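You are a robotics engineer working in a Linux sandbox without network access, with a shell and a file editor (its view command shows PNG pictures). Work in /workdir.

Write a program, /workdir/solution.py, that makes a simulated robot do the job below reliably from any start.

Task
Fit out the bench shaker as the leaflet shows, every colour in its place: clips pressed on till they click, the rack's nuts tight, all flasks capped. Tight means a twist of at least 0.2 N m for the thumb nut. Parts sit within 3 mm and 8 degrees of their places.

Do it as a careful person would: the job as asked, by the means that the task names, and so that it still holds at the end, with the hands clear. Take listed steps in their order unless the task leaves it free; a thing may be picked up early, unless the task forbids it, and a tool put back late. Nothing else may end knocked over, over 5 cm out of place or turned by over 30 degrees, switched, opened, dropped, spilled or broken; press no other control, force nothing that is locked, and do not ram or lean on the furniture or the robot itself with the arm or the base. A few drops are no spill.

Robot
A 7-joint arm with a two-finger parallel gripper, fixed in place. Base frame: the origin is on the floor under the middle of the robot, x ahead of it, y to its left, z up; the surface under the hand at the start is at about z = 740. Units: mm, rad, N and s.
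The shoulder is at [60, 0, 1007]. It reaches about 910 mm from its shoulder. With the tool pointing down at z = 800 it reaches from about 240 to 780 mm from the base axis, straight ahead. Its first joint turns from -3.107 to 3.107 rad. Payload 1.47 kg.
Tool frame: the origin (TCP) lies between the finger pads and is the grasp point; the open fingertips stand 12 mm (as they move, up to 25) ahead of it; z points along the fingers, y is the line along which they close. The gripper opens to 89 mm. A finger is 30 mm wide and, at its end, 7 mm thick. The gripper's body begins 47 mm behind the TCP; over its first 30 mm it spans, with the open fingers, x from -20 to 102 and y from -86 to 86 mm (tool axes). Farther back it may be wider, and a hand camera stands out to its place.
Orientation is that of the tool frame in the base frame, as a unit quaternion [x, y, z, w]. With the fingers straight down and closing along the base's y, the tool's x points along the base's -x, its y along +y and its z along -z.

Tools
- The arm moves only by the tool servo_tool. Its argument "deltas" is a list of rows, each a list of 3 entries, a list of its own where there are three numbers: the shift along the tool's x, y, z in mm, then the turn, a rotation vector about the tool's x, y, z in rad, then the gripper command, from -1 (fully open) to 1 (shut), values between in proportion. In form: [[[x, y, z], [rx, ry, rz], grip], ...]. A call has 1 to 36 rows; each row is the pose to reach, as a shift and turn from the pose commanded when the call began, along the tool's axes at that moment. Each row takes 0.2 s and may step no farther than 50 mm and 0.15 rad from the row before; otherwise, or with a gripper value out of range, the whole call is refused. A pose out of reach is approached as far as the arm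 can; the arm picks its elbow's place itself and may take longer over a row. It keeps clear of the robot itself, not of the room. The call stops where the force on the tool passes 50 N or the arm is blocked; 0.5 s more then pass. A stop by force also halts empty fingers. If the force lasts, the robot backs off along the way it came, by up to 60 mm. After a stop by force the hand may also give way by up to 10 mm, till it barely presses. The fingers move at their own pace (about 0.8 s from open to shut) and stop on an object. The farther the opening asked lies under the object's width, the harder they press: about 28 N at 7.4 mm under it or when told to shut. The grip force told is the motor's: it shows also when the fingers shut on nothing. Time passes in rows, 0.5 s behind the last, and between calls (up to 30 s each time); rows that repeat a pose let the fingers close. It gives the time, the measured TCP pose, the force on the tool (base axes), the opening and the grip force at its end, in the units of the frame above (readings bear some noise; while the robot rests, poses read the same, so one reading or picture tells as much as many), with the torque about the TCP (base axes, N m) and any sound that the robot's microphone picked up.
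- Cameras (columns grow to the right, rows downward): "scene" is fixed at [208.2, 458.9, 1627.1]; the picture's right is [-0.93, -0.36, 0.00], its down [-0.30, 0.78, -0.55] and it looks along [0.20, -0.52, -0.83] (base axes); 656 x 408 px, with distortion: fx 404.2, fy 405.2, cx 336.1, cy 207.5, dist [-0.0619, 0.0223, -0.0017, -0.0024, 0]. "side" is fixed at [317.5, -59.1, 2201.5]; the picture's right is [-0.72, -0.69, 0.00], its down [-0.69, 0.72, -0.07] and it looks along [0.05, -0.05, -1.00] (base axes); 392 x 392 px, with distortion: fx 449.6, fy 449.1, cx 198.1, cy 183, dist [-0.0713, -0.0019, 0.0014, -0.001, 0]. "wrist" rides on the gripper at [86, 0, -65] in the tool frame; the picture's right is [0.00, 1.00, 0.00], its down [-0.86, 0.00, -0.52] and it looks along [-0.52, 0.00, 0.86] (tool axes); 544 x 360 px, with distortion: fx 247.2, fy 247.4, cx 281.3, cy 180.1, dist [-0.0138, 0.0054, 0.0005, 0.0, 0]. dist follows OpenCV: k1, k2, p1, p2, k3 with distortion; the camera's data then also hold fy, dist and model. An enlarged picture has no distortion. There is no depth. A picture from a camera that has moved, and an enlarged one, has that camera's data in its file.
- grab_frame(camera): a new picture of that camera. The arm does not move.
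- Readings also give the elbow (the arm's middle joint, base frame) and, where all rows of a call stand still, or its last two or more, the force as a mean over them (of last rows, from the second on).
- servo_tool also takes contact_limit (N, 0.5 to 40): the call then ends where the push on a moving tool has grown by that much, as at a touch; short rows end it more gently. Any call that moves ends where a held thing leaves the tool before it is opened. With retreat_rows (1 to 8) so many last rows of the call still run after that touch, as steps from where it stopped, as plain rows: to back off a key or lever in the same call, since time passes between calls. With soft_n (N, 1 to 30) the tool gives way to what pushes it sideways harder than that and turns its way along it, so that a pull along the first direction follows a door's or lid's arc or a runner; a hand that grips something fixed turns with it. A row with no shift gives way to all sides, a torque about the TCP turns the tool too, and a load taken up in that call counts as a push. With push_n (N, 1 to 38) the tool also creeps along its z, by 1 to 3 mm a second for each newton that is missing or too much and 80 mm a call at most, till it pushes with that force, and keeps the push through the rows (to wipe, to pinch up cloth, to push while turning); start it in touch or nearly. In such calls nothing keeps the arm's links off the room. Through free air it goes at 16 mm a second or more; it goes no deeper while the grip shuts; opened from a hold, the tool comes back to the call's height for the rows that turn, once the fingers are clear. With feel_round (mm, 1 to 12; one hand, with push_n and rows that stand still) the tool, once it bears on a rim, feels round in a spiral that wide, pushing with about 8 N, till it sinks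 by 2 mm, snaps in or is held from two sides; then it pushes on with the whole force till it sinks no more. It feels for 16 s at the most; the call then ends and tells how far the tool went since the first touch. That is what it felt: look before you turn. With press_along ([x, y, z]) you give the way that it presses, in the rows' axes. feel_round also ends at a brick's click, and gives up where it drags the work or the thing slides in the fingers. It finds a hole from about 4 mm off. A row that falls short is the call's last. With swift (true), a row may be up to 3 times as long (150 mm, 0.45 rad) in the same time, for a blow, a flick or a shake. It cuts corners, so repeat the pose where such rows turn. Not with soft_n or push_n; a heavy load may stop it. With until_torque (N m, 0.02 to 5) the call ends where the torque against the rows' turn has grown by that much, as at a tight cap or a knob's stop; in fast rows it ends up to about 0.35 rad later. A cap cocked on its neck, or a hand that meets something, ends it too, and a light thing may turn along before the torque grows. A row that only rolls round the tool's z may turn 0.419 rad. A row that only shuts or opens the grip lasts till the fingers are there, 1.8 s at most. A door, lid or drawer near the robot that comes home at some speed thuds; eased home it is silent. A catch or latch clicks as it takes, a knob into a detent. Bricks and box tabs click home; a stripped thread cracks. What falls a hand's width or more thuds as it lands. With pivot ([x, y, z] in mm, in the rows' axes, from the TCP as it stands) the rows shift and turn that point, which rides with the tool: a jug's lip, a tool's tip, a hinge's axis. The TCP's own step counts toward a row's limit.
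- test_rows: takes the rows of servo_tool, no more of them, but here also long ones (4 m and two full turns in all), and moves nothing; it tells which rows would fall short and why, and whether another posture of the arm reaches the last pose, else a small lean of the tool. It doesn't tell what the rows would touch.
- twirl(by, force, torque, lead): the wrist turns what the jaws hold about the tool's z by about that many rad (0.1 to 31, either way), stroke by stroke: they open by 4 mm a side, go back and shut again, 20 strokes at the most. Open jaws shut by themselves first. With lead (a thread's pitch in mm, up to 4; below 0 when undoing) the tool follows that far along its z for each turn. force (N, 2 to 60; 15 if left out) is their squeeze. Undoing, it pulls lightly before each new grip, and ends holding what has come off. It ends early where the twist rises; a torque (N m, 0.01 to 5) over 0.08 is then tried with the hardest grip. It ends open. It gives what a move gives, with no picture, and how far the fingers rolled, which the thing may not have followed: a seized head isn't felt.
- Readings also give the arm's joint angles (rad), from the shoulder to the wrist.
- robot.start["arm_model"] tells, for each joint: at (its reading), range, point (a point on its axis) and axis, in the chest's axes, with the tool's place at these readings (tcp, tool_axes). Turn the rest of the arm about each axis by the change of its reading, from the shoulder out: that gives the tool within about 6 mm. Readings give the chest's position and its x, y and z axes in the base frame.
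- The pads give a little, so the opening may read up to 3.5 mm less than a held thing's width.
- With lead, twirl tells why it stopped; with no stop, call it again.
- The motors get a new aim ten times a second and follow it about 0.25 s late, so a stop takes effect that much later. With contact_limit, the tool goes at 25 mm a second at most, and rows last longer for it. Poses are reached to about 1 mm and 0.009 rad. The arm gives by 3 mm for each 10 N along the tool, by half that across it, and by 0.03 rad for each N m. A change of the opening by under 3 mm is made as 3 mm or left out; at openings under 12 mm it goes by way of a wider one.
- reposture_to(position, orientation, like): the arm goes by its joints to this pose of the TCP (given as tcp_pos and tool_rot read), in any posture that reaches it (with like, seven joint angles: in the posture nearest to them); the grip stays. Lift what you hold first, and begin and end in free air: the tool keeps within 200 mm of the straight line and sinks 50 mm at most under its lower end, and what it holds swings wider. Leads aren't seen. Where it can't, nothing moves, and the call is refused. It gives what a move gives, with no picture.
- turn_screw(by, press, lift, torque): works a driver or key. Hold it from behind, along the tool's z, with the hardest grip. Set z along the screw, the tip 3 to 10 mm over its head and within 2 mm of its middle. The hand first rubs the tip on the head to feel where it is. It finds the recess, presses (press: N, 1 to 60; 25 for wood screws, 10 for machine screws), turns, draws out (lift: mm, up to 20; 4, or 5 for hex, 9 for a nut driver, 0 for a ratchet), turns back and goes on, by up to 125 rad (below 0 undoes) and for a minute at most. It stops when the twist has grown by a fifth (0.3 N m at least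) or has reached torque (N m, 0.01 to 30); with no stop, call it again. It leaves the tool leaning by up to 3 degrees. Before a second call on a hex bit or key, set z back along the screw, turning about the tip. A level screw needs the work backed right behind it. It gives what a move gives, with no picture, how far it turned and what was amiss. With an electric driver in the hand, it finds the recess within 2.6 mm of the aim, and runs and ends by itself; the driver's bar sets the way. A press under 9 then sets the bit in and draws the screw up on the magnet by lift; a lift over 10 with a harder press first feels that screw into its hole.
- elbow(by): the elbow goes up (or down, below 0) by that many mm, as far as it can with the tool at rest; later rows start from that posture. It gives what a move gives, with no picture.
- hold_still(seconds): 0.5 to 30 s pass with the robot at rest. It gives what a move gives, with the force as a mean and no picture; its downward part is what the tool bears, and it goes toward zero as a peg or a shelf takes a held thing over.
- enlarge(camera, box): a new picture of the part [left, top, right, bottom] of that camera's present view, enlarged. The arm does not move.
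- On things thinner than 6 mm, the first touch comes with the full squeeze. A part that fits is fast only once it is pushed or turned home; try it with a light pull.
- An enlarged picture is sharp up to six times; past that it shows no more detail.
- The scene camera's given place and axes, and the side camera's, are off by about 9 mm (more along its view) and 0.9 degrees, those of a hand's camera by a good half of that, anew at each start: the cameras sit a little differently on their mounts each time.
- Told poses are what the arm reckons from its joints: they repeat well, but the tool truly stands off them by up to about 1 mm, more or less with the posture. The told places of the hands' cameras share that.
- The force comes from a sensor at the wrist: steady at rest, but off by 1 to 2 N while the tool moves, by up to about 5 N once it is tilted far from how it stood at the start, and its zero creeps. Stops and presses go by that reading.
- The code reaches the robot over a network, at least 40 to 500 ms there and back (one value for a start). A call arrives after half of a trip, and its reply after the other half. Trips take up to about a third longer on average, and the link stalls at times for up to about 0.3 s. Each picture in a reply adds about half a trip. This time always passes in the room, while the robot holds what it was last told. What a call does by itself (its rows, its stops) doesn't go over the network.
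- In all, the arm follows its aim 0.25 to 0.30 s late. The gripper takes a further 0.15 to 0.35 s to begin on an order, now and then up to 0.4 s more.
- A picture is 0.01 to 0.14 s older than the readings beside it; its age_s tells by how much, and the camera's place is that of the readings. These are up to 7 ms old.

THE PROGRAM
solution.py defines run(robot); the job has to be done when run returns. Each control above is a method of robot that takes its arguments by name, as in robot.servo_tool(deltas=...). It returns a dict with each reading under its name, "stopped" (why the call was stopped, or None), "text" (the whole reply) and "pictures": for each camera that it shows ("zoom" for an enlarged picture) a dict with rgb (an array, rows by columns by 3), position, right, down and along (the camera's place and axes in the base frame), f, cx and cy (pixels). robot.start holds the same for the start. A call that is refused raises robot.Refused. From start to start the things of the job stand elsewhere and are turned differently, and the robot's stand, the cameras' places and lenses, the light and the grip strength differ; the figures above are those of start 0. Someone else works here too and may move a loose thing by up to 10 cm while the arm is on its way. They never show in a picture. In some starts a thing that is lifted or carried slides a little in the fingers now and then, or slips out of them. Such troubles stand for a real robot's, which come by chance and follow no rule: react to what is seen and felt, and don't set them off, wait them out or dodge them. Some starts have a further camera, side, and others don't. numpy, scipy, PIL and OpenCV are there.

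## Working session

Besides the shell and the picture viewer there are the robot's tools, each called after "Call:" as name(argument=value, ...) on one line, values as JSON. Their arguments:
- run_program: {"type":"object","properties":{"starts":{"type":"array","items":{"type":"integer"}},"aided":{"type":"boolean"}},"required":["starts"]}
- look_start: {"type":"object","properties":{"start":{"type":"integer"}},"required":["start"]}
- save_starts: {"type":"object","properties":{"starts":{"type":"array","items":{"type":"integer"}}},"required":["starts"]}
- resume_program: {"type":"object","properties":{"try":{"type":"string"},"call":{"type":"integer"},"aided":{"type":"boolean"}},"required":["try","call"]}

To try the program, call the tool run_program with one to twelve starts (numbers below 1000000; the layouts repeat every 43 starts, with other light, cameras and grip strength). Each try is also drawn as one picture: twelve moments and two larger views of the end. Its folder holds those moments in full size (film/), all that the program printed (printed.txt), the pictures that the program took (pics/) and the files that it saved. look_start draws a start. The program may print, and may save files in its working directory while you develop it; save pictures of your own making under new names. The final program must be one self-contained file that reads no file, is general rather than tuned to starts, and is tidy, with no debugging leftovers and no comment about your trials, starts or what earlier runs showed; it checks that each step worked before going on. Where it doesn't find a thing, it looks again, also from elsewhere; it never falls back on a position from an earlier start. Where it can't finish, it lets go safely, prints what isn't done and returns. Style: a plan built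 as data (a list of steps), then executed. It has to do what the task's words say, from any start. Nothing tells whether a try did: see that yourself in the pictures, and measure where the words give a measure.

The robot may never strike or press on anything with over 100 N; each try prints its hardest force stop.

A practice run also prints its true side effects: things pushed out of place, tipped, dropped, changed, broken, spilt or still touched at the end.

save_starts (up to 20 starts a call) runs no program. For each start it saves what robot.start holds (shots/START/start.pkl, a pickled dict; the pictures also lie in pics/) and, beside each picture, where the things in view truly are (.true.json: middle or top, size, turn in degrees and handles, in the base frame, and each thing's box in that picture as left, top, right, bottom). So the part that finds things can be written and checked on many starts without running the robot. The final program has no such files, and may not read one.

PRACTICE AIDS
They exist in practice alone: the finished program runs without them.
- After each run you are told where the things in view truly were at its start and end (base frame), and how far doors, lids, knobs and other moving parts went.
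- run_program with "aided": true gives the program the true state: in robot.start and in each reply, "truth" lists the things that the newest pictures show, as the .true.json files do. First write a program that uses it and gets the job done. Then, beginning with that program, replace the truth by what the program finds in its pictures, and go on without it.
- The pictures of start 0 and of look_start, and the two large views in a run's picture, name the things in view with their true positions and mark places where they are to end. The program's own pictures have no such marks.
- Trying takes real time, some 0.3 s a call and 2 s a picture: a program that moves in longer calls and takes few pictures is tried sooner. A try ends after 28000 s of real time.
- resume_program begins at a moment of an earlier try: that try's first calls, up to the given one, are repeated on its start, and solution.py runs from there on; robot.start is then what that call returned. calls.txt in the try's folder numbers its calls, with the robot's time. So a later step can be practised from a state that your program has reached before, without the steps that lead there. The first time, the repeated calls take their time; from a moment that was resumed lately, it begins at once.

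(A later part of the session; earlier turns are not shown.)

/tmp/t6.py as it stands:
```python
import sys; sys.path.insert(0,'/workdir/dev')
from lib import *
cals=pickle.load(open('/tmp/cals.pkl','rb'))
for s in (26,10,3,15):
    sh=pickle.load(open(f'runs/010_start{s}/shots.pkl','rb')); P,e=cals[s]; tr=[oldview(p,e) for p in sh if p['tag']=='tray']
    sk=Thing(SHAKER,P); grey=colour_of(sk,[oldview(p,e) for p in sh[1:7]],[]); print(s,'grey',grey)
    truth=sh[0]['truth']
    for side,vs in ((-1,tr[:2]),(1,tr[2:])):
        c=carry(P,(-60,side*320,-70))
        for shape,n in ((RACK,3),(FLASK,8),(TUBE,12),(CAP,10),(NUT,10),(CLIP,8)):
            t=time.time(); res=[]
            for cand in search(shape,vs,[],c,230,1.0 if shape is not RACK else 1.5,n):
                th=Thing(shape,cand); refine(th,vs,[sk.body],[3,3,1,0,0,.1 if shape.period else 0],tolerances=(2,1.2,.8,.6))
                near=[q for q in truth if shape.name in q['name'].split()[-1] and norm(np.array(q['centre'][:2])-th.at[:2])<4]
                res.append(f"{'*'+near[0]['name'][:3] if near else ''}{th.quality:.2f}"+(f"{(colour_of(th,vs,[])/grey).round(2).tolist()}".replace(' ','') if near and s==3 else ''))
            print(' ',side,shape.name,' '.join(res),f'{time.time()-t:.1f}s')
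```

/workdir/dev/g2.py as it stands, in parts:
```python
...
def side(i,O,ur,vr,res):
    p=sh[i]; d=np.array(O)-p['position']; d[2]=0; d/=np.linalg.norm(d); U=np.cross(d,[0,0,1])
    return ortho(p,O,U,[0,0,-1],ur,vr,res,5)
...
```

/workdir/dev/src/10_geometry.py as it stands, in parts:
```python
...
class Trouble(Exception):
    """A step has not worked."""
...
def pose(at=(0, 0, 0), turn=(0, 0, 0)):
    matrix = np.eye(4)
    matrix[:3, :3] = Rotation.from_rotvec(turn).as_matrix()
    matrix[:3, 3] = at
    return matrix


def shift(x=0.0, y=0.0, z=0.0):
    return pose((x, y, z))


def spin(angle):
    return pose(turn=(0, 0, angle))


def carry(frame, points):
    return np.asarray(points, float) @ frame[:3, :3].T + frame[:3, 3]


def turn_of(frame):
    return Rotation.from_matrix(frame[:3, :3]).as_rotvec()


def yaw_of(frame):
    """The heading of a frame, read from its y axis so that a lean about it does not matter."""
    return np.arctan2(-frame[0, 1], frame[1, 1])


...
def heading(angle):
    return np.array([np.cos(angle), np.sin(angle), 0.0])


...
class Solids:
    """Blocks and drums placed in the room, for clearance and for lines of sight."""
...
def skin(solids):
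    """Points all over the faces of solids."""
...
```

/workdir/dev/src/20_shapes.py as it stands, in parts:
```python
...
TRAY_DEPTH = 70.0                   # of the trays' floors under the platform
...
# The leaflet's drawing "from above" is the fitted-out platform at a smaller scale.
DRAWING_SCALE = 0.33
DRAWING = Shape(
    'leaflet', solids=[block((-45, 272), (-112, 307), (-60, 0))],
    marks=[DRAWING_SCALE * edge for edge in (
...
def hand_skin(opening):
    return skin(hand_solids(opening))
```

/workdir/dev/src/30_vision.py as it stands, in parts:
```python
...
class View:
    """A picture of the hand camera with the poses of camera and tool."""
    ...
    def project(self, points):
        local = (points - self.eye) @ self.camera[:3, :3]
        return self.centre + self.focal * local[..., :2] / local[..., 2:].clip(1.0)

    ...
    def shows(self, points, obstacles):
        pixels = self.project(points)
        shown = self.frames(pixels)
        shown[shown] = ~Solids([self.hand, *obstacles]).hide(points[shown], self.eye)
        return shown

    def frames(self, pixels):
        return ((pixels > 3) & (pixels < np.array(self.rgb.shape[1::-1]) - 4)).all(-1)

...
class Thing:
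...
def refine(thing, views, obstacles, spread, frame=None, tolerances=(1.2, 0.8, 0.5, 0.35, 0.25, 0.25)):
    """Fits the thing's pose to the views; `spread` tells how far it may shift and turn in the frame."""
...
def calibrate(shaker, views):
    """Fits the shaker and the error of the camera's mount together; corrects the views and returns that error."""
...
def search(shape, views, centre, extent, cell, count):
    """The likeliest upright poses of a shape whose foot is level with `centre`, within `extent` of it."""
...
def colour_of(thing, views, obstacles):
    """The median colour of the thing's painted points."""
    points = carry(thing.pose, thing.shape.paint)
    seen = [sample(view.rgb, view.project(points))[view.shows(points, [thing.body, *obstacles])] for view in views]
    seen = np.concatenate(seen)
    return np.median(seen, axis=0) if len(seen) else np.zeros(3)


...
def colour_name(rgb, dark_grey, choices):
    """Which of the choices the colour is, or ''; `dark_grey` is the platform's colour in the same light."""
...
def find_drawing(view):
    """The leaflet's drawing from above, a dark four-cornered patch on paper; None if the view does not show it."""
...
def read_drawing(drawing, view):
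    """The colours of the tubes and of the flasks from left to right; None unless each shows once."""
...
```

```bash
cd /workdir; sed -i 's/DRAWING_SCALE = 0.33/DRAWING_SCALE = 0.345/; s/block((-45, 272), (-112, 307), (-60, 0))/block((-47, 285), (-118, 320), (-60, 0))/' dev/src/20_shapes.py
cat > dev/src/40_arm.py <<'E'
# ------------------------------------------------------------------ the arm

FULLY_OPEN = 88.8
FINGERS_DOWN = pose(turn=(0, np.pi, 0))
STRETCH = 638.0                     # the farthest from the shoulder that the wrist is sent


def tool_pose(at, yaw, lean=0.0):
    """The camera looks toward `yaw`; a lean above 0 raises it and points the fingers to its side."""
    return pose(at, (0, 0, yaw)) @ FINGERS_DOWN @ pose(turn=(0, lean, 0))


class Arm:
    """Moves, grips and takes pictures.

    Ways are laid out in bearings: azimuth and radius about the shoulder, height, the hand's
    twist against the azimuth (which the last joint allows from about 0 to 2 pi), and its tilt.
    """

    def __init__(self, robot):
        self.robot = robot
        start = robot.start
        self.shoulder = np.add(start['chest position'], start['arm_model']['point'][0])
        self.grip_command = -1.0
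        self.read(start)
        self.lens = start['pictures'].get('wrist') or robot.grab_frame(camera='wrist')['pictures']['wrist']
        self.mount_error = np.eye(4)
        self.mount = inv(self.tool) @ View(self.lens, self.tool, self.opening, self.mount_error).camera

    def read(self, reply):
        self.reply = reply
        self.tool = pose(reply['tcp_pos'], Rotation.from_quat(reply['tool_rot']).as_rotvec())
        self.opening = min(max(reply['opening'], 0.0), FULLY_OPEN)
        self.last_joint = reply['joint angles'][6]
        return reply

    def bearings(self, tool):
        x, y, _ = tool[:3, 3] - self.shoulder
        azimuth, yaw = np.arctan2(y, x), yaw_of(tool)
        twist = (yaw - azimuth) % (2 * np.pi)
        if tool is self.tool:
            twist += 2 * np.pi * round((np.pi - self.last_joint - twist) / (2 * np.pi))
        return np.r_[azimuth, np.hypot(x, y), tool[2, 3], twist, turn_of(inv(tool_pose((0, 0, 0), yaw)) @ tool)]

    def pose_at(self, bearings):
        azimuth, radius, height, twist = bearings[:4]
        at = self.shoulder * (1, 1, 0) + radius * heading(azimuth) + (0, 0, height)
        return tool_pose(at, azimuth + twist) @ pose(turn=bearings[4:])

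    def stretch(self, tool):
        """How far from the shoulder the wrist has to be for this pose."""
        away = carry(inv(tool), self.shoulder) + (0, 0, 247)
        return np.hypot(away[2], np.hypot(*away[:2]) - 76)

    def reaches(self, tool):
        _, radius, _, twist = self.bearings(tool)[:4]
        return self.stretch(tool) < STRETCH and radius > 200 and deg(30) < twist < deg(330)

    def way(self, corners, step=32.0, turn=0.11):
        """Poses from one set of bearings to the next, no farther apart than the step and the turn."""
        poses = []
        for start, end in zip(corners, corners[1:]):
            change = end - start
            length = norm([change[0] * max(start[1], end[1]), *change[1:3]])
            count = int(max(length / step, (abs(change[0] + change[3]) + norm(change[4:])) / turn)) + 1
            poses += [self.pose_at(start + change * min(k / count, 1)) for k in range(1, count + 2)]
        return poses

    def follow(self, poses, **guard):
        """Goes through the poses; returns whether it got to the end without a stop."""
        aim = self.tool
        for first in range(0, len(poses), 24):
            steps = [inv(aim) @ one for one in poses[first:first + 24]]
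            rows = [[step[:3, 3].tolist(), turn_of(step).tolist(), self.grip_command] for step in steps]
            if self.read(self.robot.servo_tool(deltas=rows, **guard))['stopped']:
                return False
            aim = aim @ steps[-1]
        return True

    def go(self, goal, step=20.0, **guard):
        """Goes to a pose near by and lets the arm settle there."""
        return self.follow(self.way([self.bearings(self.tool), self.bearings(goal)], step) + [goal], **guard)

    def rise(self, height):
        self.go(shift(z=height) @ self.tool)

    def grip(self, opening):
        self.grip_command = float(np.clip(1 - 2 * opening / FULLY_OPEN, -1, 1))
        self.follow([self.tool])

    def camera_at(self, eye, yaw, slope):
        """The tool's pose that puts the camera at `eye`, with the part of its picture that the
        fingers leave free looking toward `yaw`, by `slope` off the vertical."""
        tool = tool_pose((0, 0, 0), yaw, deg(15) - slope)
        return pose(eye - carry(tool, self.mount[:3, 3])) @ tool

    def look(self, points=None):
        """A view without distortion, enlarged to the part that holds the points."""
        size = np.array(self.lens['rgb'].shape[1::-1])
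        low, high = np.zeros(2), size
        if points is not None:
            local = carry(inv(self.tool @ self.mount @ self.mount_error), points)
            pixels = self.lens['f'] * local[:, :2] / local[:, 2:].clip(10) + (self.lens['cx'], self.lens['cy'])
            pixels = pixels.clip(0, size)
            span = size * np.clip(((np.ptp(pixels, axis=0) + 12) / size).max(), 0.2, 1)
            low = ((pixels.min(0) + pixels.max(0) - span) / 2).clip(0, size - span)
            high = low + span
        reply = self.read(self.robot.enlarge(camera='wrist', box=[int(value) for value in (*low, *high)]))
        return View(reply['pictures']['zoom'], self.tool, self.opening, self.mount_error)


E
cat > dev/src/50_bench.py <<'E'
# ------------------------------------------------------------------ the bench

@dataclass
class Handling:
    """How a kind of part is found, held and put in place.  Heights count from its foot."""
    count: int
    least_quality: float            # of a fit that is believed
    width: float                    # between the fingers
    grip_height: float
    finger_height: float            # the fingers stay above this
    entry: float                    # from the first touch of its holder down to its place
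    push: float                     # the force with which it is set down
    colours: tuple = ()
    grip_places: tuple = (0,)       # along its length


HANDLING = {
    RACK: Handling(1, 0.55, 30.0, 22, 10, 23, 8, grip_places=(0, -14, 14, -28, 28, -42, 42)),
    FLASK: Handling(4, 0.55, 22.0, 70, 56, 21, 10, FLASK_COLOURS),
    CLIP: Handling(4, 0.50, 59.5, 27.5, 14, 7, 10),
    CAP: Handling(4, 0.50, 28.4, 19, 9, 22, 10, FLASK_COLOURS),
    TUBE: Handling(5, 0.42, 19.0, 90, 79, 27, 8, TUBE_COLOURS),
    NUT: Handling(2, 0.40, 26.0, 38, 31, 9, 10),
}
JAW_ROOM = 13.0                     # how much wider than a part the fingers open
PLANE = np.array([1, 1, 0, 0, 0, 1])    # what may change for a thing that stands on a level surface


def room_cost(clearance):
    return np.inf if clearance < 1.5 else max(14 - clearance, 0) ** 2 / 8


class Bench:
    """What stands where, and the looking and travelling that depend on it."""

    def __init__(self, robot):
        self.arm = Arm(robot)
        self.shaker = self.drawing = None
        self.parts = []
        self.load = None            # the part in the hand
        self.hold = None            # its pose in the tool frame
        self.dark_grey = None

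    # -- room to move

    def obstacles(self, *without):
        things = [self.shaker, self.drawing, *self.parts]
        return [thing.body for thing in things if thing is not None and thing not in without]

    def room(self, *without):
        """A function that tells the clearance of the hand, with its load, at a pose and an opening."""
        bodies = self.obstacles(self.load, *without)
        solids = Solids(bodies) if bodies else None
        load = carry(self.hold, skin(self.load.shape.solids)) if self.load else np.zeros((0, 3))

        def clearance(tool, opening, loaded=False):
            points = hand_skin(round(opening))
            return solids.distance(carry(tool, np.vstack([points, load]) if loaded else points)) if solids else 30.0
        return clearance

    def travel(self, goal):
        """Goes to a pose by the way, up and over, that leaves the most room."""
        arm, clearance = self.arm, self.room()
        start, end = arm.bearings(arm.tool), arm.bearings(goal)

        def raised(bearings, height):
            bearings = np.r_[bearings[:2], max(height, bearings[2]), bearings[3:]]
            while arm.stretch(arm.pose_at(bearings)) > STRETCH and bearings[1] > 300:
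                bearings[1] -= 5
            return bearings

        def cost(corners):
            poses = arm.way(corners, 20.0)
            if max(map(arm.stretch, poses)) > STRETCH + 6:
                return np.inf
            room = np.array([clearance(one, arm.opening, loaded=True) for one in poses])
            return ((25 - room).clip(0) ** 2).sum() / 20 + 1000 * (room < 1).sum() + len(poses) / 4

        ways = []
        for height, inward in itertools.product((900, 950, 1000, 1050), (0, 130)):
            height += arm.shoulder[2] - 1007
            first, last = raised(start, height), raised(end, height)
            middle = raised((first + last) / 2, height)
            middle[1] = max(middle[1] - inward, 260)
            ways.append([start, first, middle, last, end])
        corners = min(ways, key=cost)
        if cost(corners) >= 1000:
            raise Trouble('there is no free way for the hand')
        if not arm.follow(arm.way(corners) + [goal]) or norm(arm.tool[:3, 3] - goal[:3, 3]) > 5:
            raise Trouble(f'the arm has not got where it was sent ({arm.reply["stopped"] or "out of reach"})')

    def visit(self, target, twist, slope, distance):
        """Points the camera at the target, at that slope off the vertical or the nearest one that works."""
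        arm, clearance = self.arm, self.room()
        yaw = arm.bearings(pose(target))[0] + deg(twist)
        for tried in sorted(range(-25, 61, 5), key=lambda one: abs(one - slope)):
            sight = heading(yaw) * np.sin(deg(tried)) - (0, 0, np.cos(deg(tried)))
            tool = arm.camera_at(target - distance * sight, yaw, deg(tried))
            if arm.reaches(tool) and clearance(tool, arm.opening, loaded=True) > 20:
                self.travel(tool)
                return True
        return False

    # -- finding things

    def find_shaker(self):
        """Looks over the bench, direction by direction, till the platform shows."""
        arm = self.arm
        level = arm.shoulder[2] - 193
        for azimuth in (10, 45, -25, 80, -60):
            self.travel(arm.pose_at(np.array([deg(azimuth), 330, level + 330, deg(32), 0, deg(-5), 0])))
            view = arm.look()
            ahead = arm.shoulder * (1, 1, 0) + 480 * heading(deg(azimuth)) + (0, 0, level)
            found = []
            for place in search(SHAKER, [view], ahead, 450, 3.0, 6):
                faces_away = place[:2, 0] @ (place[:2, 3] - arm.shoulder[:2]) < 0
                found.append(Thing(SHAKER, place @ spin(np.pi * faces_away)))
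                refine(found[-1], [view], [], [10, 10, 8, 0, 0, 0.1], tolerances=(5, 3, 2, 1.5, 1))
            best = max(found, key=lambda one: one.quality)
            if best.quality > 0.55 and view.frames(view.project(carry(best.pose, SHAKER.corners))).mean() > 0.7:
                return best
        raise Trouble('the shaker is not to be seen')

    def calibrate_camera(self):
        """Looks at the platform from all round, which tells how the camera sits on the hand."""
        views = []
        for twist, slope, distance in ((45, 35, 290), (100, 10, 270), (150, -10, 250), (180, 25, 210),
                                       (220, 5, 230), (265, 20, 260), (315, 35, 290)):
            if self.visit(self.shaker.at, twist, slope, distance):
                views.append(self.arm.look(carry(self.shaker.pose, SHAKER.corners * (0.9, 1, 0))))
        self.arm.mount_error = calibrate(self.shaker, views)
        self.dark_grey = colour_of(self.shaker, views, [])

    def read_leaflet(self):
        """The colours of the tubes and of the flasks, from left to right."""
        for along, twist in ((-100, 320), (-100, 40), (-250, 310), (80, 50), (0, 280), (-200, 80)):
            if self.visit(carry(self.shaker.pose, (200, along, -20)), twist, 40, 380):
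                drawing = find_drawing(self.arm.look())
                if drawing:
                    view = self.arm.look(carry(drawing.pose, DRAWING_SCALE * 1.5 * SHAKER.corners * (1, 1, 0)))
                    self.drawing = find_drawing(view) or self.drawing
                    colours = self.drawing and read_drawing(self.drawing, view)
                    if colours:
                        return colours
        raise Trouble('the leaflet cannot be read')

    def survey(self, centre, extent, twists):
        """Views of the ground about a point, from several sides."""
        frame = pose(centre, turn_of(self.shaker.pose))
        area = carry(frame, [(x, y, z) for x in (-extent, extent) for y in (-0.8 * extent, 0.8 * extent) for z in (0, 50)])
        return [self.arm.look(area) for twist in twists if self.visit(centre, twist, 20, 350)]

    def spot(self, shape, views, centre, extent):
        """The parts of a shape that the views show about a point, apart from known things; the best first."""
        handling, found = HANDLING[shape], []
        for place in search(shape, views, centre, extent, 1.5 if shape is RACK else 1.0, 2 * handling.count + 6):
            part = Thing(shape, place)
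            if Solids(self.obstacles()).distance(carry(place, skin(shape.solids) * (0.6, 0.6, 0.6) + (0, 0, 3))) < 0:
                continue
            refine(part, views, self.obstacles(), [3, 3, 0.7, 0, 0, 0.1 * bool(shape.period)],
                   tolerances=(2, 1.2, 0.8, 0.6))
            if handling.colours:
                part.colour = colour_name(colour_of(part, views, self.obstacles()), self.dark_grey, handling.colours)
            if part.quality > handling.least_quality and bool(part.colour) == bool(handling.colours):
                found.append(part)
        return sorted(found, key=lambda one: -one.quality)

    def take_stock(self):
        """Finds all the parts, on either side of the shaker; for what is missing it looks again, and wider."""
        for twists, extent in (((290, 180, 70), 150), ((45, 130, 230, 315), 210)):
            areas = [carry(self.shaker.pose, (-60, side * 320, -TRAY_DEPTH)) for side in (-1, 1)]
            views = [self.survey(areas[0], extent, twists), self.survey(areas[1], extent, twists[::-1])]
            for shape, handling in HANDLING.items():
                found = [part for area, seen in zip(areas, views) for part in self.spot(shape, seen, area, extent + 60)]
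                for part in sorted(found, key=lambda one: -one.quality):
                    known = self.stock(shape)
                    is_new = all(norm(one.at - part.at) > 20 and not (part.colour and one.colour == part.colour)
                                 for one in known)
                    if is_new and len(known) < handling.count:
                        self.parts.append(part)
            if all(len(self.stock(shape)) == handling.count for shape, handling in HANDLING.items()):
                return

    def stock(self, shape):
        return [part for part in self.parts if part.shape is shape]


E
cat > dev/src/90_run.py <<'E'
def run(robot):
    bench = Bench(robot)
    bench.shaker = bench.find_shaker(); note('shaker', bench.shaker.at, bench.shaker.quality)
    bench.calibrate_camera(); note('cal', bench.shaker.at, np.degrees(yaw_of(bench.shaker.pose)), bench.arm.mount_error[:3,3], turn_of(bench.arm.mount_error)*1000, bench.dark_grey)
    note(bench.read_leaflet(), carry(inv(bench.shaker.pose), bench.drawing.at), np.degrees(yaw_of(inv(bench.shaker.pose)@bench.drawing.pose)))
    bench.take_stock()
    note([(str(p), round(p.quality,2)) for p in bench.parts], len(bench.parts))
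E
cat > dev/debug.py <<'E'

# ---- development only
import pickle, time, traceback, os
np.set_printoptions(suppress=True, linewidth=200, precision=2)
LOG=open('log.txt','w'); VIEWS=[]; STATE={}
def note(*a):
    b=STATE.get('bench'); print(f"[{b.arm.reply['time_s'] if b else 0:.0f} #{STATE.get('calls',0)}]",*a,file=LOG); LOG.flush()
_bi=Bench.__init__
def _init(self,robot): _bi(self,robot); STATE['bench']=self
Bench.__init__=_init
_look=Arm.look
def _l(self,points=None):
    v=_look(self,points); b=STATE['bench']; v.index=len(VIEWS)
    import sys
    VIEWS.append(dict(pic=self.reply['pictures']['zoom'],tool=self.tool,opening=self.opening,err=self.mount_error,by=sys._getframe(1).f_code.co_name+'/'+sys._getframe(2).f_code.co_name,truth=self.reply.get('truth'),call=STATE.get('calls'),
        things=[(t.shape.name,t.colour,t.pose.copy(),t is b.load,b.shaker is not None and t in b.shaker.riders) for t in [b.shaker,b.drawing,*b.parts] if t is not None],hold=b.hold))
    return v
Arm.look=_l
class Counter:
    def __init__(s,r): s.r=r; s.start=r.start; s.Refused=r.Refused
    def __getattr__(s,n):
        f=getattr(s.r,n)
        def g(**k):
            STATE['calls']=STATE.get('calls',0)+1; r=f(**k)
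            if r.get('stopped') or r.get('heard') or n not in('servo_tool','enlarge') or any('reach' in x for x in r):
                note('   ',n,{a:b for a,b in k.items() if a!='deltas'},(r.get('stopped') or '')[:60],r.get('heard',''),r.get('tcp_pos'),'F',r.get('contact_force'),'op',r.get('opening'),[l for l in r['text'].split('\n') if l.startswith(('stopped:','fingers','out of','felt','the '))])
            return r
        return g
_run=run
def run(robot):
    t=time.process_time()
    try: _run(Counter(robot))
    except Exception: traceback.print_exc(file=LOG); print('CRASH',traceback.format_exc()[-300:])
    note('end; cpu',round(time.process_time()-t),'views',len(VIEWS)); LOG.close()
    pickle.dump(VIEWS,open('views.pkl','wb'))
E
cat > dev/build.sh <<'E'
#!/bin/bash
cd /workdir; cat dev/src/*.py > solution.py
[ "$1" = final ] || cat dev/debug.py $1 >> solution.py
python3 -m py_compile solution.py && wc -l solution.py
E
chmod +x dev/build.sh; dev/build.sh; sed -i 's/search(shape,vs,\[\],/search(shape,vs,/' /tmp/t6.py
```

```text
944 solution.py
```

Call:
run_program(starts=[26,3], aided=true)

```text
start 26: the program crashed; ended at 15 s after 4 calls; force stops 0; side effects: none; picture: runs/011_start26/film.png
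truly, at the start (base frame, mm): shaker tube rack middle [292.0, 556.0, 760.0], turned 45.0 degrees; white culture tube middle [383.0, 545.0, 794.0], turned -45.0 degrees; orange culture tube middle [264.0, 426.0, 794.0], turned -45.0 degrees; purple culture tube middle [422.0, 585.0, 794.0], turned -45.0 degrees; pink culture tube middle [343.0, 506.0, 794.0], turned -45.0 degrees; black culture tube middle [303.0, 466.0, 794.0], turned -45.0 degrees; red taped flask middle [918.0, 79.0, 784.0], turned -45.0 degrees; red slip cap middle [312.0, 373.0, 756.0], turned -45.0 degrees; yellow taped flask middle [659.0, 41.0, 784.0], turned -45.0 degrees; yellow slip cap middle [393.0, 453.0, 756.0], turned -45.0 degrees; green taped flask middle [808.0, 189.0, 784.0], turned -45.0 degrees; green slip cap middle [788.0, 60.0, 756.0], turned -45.0 degrees; blue taped flask middle [769.0, -69.0, 784.0], turned -45.0 degrees; blue slip cap middle [352.0, 413.0, 756.0], turned -45.0 degrees; thumb nut middle [438.0, 498.0, 765.0], turned -45.0 degrees; thumb nut middle [477.0, 538.0, 765.0], turned -45.0 degrees
truly, at the end (base frame, mm): shaker tube rack middle [292.0, 556.0, 760.0], turned 45.0 degrees; white culture tube middle [383.0, 545.0, 794.0], turned -45.0 degrees; orange culture tube middle [264.0, 426.0, 794.0], turned -45.0 degrees; purple culture tube middle [422.0, 585.0, 794.0], turned -45.0 degrees; pink culture tube middle [343.0, 506.0, 794.0], turned -45.0 degrees; black culture tube middle [303.0, 466.0, 794.0], turned -45.0 degrees; red taped flask middle [918.0, 79.0, 784.0], turned -45.0 degrees; red slip cap middle [312.0, 373.0, 756.0], turned -45.0 degrees; yellow taped flask middle [659.0, 41.0, 784.0], turned -45.0 degrees; yellow slip cap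 middle [393.0, 453.0, 756.0], turned -45.0 degrees; green taped flask middle [808.0, 189.0, 784.0], turned -45.0 degrees; green slip cap middle [788.0, 60.0, 756.0], turned -45.0 degrees; blue taped flask middle [769.0, -69.0, 784.0], turned -45.0 degrees; blue slip cap middle [352.0, 413.0, 756.0], turned -45.0 degrees; thumb nut middle [438.0, 498.0, 765.0], turned -45.0 degrees; thumb nut middle [477.0, 538.0, 765.0], turned -45.0 degrees
CRASH  in look
    reply = self.read(self.robot.enlarge(camera='wrist', box=[int(value) for value in (*low, *high)]))
  File "solution.py", line 636, in read
    self.tool = pose(reply['tcp_pos'], Rotation.from_quat(reply['tool_rot']).as_rotvec())
                     ~~~~~^^^^^^^^^^^
KeyError: 'tcp_pos'

Traceback (most recent call last):
  File "solution.py", line 943, in run
    note('end; cpu',round(time.process_time()-t),'views',len(VIEWS)); LOG.close()
    ~~~~^^^^^^^^^^^^^^^^^^^^^^^^^^^^^^^^^^^^^^^^^^^^^^^^^^^^^^^^^^^^
  File "solution.py", line 916, in note
    b=STATE.get('bench'); print(f"[{b.arm.reply['time_s'] if b else 0:.0f} #{STATE.get('calls',0)}]",*a,file=LOG); LOG.flush()
                                    ~~~~~~~~~~~^^^^^^^^^^
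KeyError: 'time_s'

start 3: the program crashed; ended at 14 s after 4 calls; force stops 0; side effects: none; picture: runs/011_start3/film.png
truly, at the start (base frame, mm): shaker tube rack middle [157.0, 696.0, 760.0], turned 43.0 degrees; white culture tube middle [247.0, 682.0, 794.0], turned -47.0 degrees; orange culture tube middle [125.0, 567.0, 794.0], turned -47.0 degrees; purple culture tube middle [288.0, 721.0, 794.0], turned -47.0 degrees; pink culture tube middle [206.0, 644.0, 794.0], turned -47.0 degrees; black culture tube middle [166.0, 605.0, 794.0], turned -47.0 degrees; red taped flask middle [776.0, 220.0, 784.0], turned -45.0 degrees; red slip cap middle [172.0, 512.0, 756.0], turned -47.0 degrees; yellow taped flask middle [518.0, 182.0, 784.0], turned -45.0 degrees; yellow slip cap middle [254.0, 590.0, 756.0], turned -47.0 degrees; green taped flask middle [666.0, 331.0, 784.0], turned -45.0 degrees; green slip cap middle [647.0, 201.0, 756.0], turned -45.0 degrees; blue taped flask middle [628.0, 72.0, 784.0], turned -45.0 degrees; blue slip cap middle [213.0, 551.0, 756.0], turned -47.0 degrees; thumb nut middle [301.0, 634.0, 765.0], turned -47.0 degrees; thumb nut middle [342.0, 673.0, 765.0], turned -47.0 degrees
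truly, at the end (base frame, mm): shaker tube rack middle [157.0, 696.0, 760.0], turned 43.0 degrees; white culture tube middle [247.0, 682.0, 794.0], turned -47.0 degrees; orange culture tube middle [125.0, 567.0, 794.0], turned -47.0 degrees; purple culture tube middle [288.0, 721.0, 794.0], turned -47.0 degrees; pink culture tube middle [206.0, 644.0, 794.0], turned -47.0 degrees; black culture tube middle [166.0, 605.0, 794.0], turned -47.0 degrees; red taped flask middle [776.0, 220.0, 784.0], turned -45.0 degrees; red slip cap middle [172.0, 512.0, 756.0], turned -47.0 degrees; yellow taped flask middle [518.0, 182.0, 784.0], turned -45.0 degrees; yellow slip cap middle [254.0, 590.0, 756.0], turned -47.0 degrees; green taped flask middle [666.0, 331.0, 784.0], turned -45.0 degrees; green slip cap middle [647.0, 201.0, 756.0], turned -45.0 degrees; blue taped flask middle [628.0, 72.0, 784.0], turned -45.0 degrees; blue slip cap middle [213.0, 551.0, 756.0], turned -47.0 degrees; thumb nut middle [301.0, 634.0, 765.0], turned -47.0 degrees; thumb nut middle [342.0, 673.0, 765.0], turned -47.0 degrees
CRASH  in look
    reply = self.read(self.robot.enlarge(camera='wrist', box=[int(value) for value in (*low, *high)]))
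  File "solution.py", line 636, in read
    self.tool = pose(reply['tcp_pos'], Rotation.from_quat(reply['tool_rot']).as_rotvec())
                     ~~~~~^^^^^^^^^^^
KeyError: 'tcp_pos'

Traceback (most recent call last):
  File "solution.py", line 943, in run
    note('end; cpu',round(time.process_time()-t),'views',len(VIEWS)); LOG.close()
    ~~~~^^^^^^^^^^^^^^^^^^^^^^^^^^^^^^^^^^^^^^^^^^^^^^^^^^^^^^^^^^^^
  File "solution.py", line 916, in note
    b=STATE.get('bench'); print(f"[{b.arm.reply['time_s'] if b else 0:.0f} #{STATE.get('calls',0)}]",*a,file=LOG); LOG.flush()
                                    ~~~~~~~~~~~^^^^^^^^^^
KeyError: 'time_s'
```

```bash
cd /workdir; ls; ls dev dev/src runs; wc -l dev/src/*; cat dev/build.sh; cat dev/debug.py
```

```text
__pycache__
dev
mont.py
pics
runs
shots
solution.py
start0
dev:
base0.py
build.sh
debug.py
dims.py
ex1.py
ex2.py
ex3.py
ex4.py
ex5.py
fit0.py
g2.py
geo.py
lib.py
showshots.py
src

dev/src:
10_geometry.py
20_shapes.py
30_vision.py
40_arm.py
50_bench.py
90_run.py

runs:
002_start1
005_start0
006_start0
007_start0
008_start0
009_start0
010_start10
010_start15
010_start26
010_start3
011_start26
011_start3
  140 dev/src/10_geometry.py
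  152 dev/src/20_shapes.py
  312 dev/src/30_vision.py
  111 dev/src/40_arm.py
  187 dev/src/50_bench.py
    7 dev/src/90_run.py
  909 total
#!/bin/bash
cd /workdir; cat dev/src/*.py > solution.py
[ "$1" = final ] || cat dev/debug.py $1 >> solution.py
python3 -m py_compile solution.py && wc -l solution.py

# ---- development only
import pickle, time, traceback, os
np.set_printoptions(suppress=True, linewidth=200, precision=2)
LOG=open('log.txt','w'); VIEWS=[]; STATE={}
def note(*a):
    b=STATE.get('bench'); print(f"[{b.arm.reply['time_s'] if b else 0:.0f} #{STATE.get('calls',0)}]",*a,file=LOG); LOG.flush()
_bi=Bench.__init__
def _init(self,robot): _bi(self,robot); STATE['bench']=self
Bench.__init__=_init
_look=Arm.look
def _l(self,points=None):
    v=_look(self,points); b=STATE['bench']; v.index=len(VIEWS)
    import sys
    VIEWS.append(dict(pic=self.reply['pictures']['zoom'],tool=self.tool,opening=self.opening,err=self.mount_error,by=sys._getframe(1).f_code.co_name+'/'+sys._getframe(2).f_code.co_name,truth=self.reply.get('truth'),call=STATE.get('calls'),
        things=[(t.shape.name,t.colour,t.pose.copy(),t is b.load,b.shaker is not None and t in b.shaker.riders) for t in [b.shaker,b.drawing,*b.parts] if t is not None],hold=b.hold))
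    return v
Arm.look=_l
class Counter:
    def __init__(s,r): s.r=r; s.start=r.start; s.Refused=r.Refused
    def __getattr__(s,n):
        f=getattr(s.r,n)
        def g(**k):
            STATE['calls']=STATE.get('calls',0)+1; r=f(**k)
            if r.get('stopped') or r.get('heard') or n not in('servo_tool','enlarge') or any('reach' in x for x in r):
                note('   ',n,{a:b for a,b in k.items() if a!='deltas'},(r.get('stopped') or '')[:60],r.get('heard',''),r.get('tcp_pos'),'F',r.get('contact_force'),'op',r.get('opening'),[l for l in r['text'].split('\n') if l.startswith(('stopped:','fingers','out of','felt','the '))])
            return r
        return g
_run=run
def run(robot):
    t=time.process_time()
    try: _run(Counter(robot))
    except Exception: traceback.print_exc(file=LOG); print('CRASH',traceback.format_exc()[-300:])
    note('end; cpu',round(time.process_time()-t),'views',len(VIEWS)); LOG.close()
    pickle.dump(VIEWS,open('views.pkl','wb'))
```

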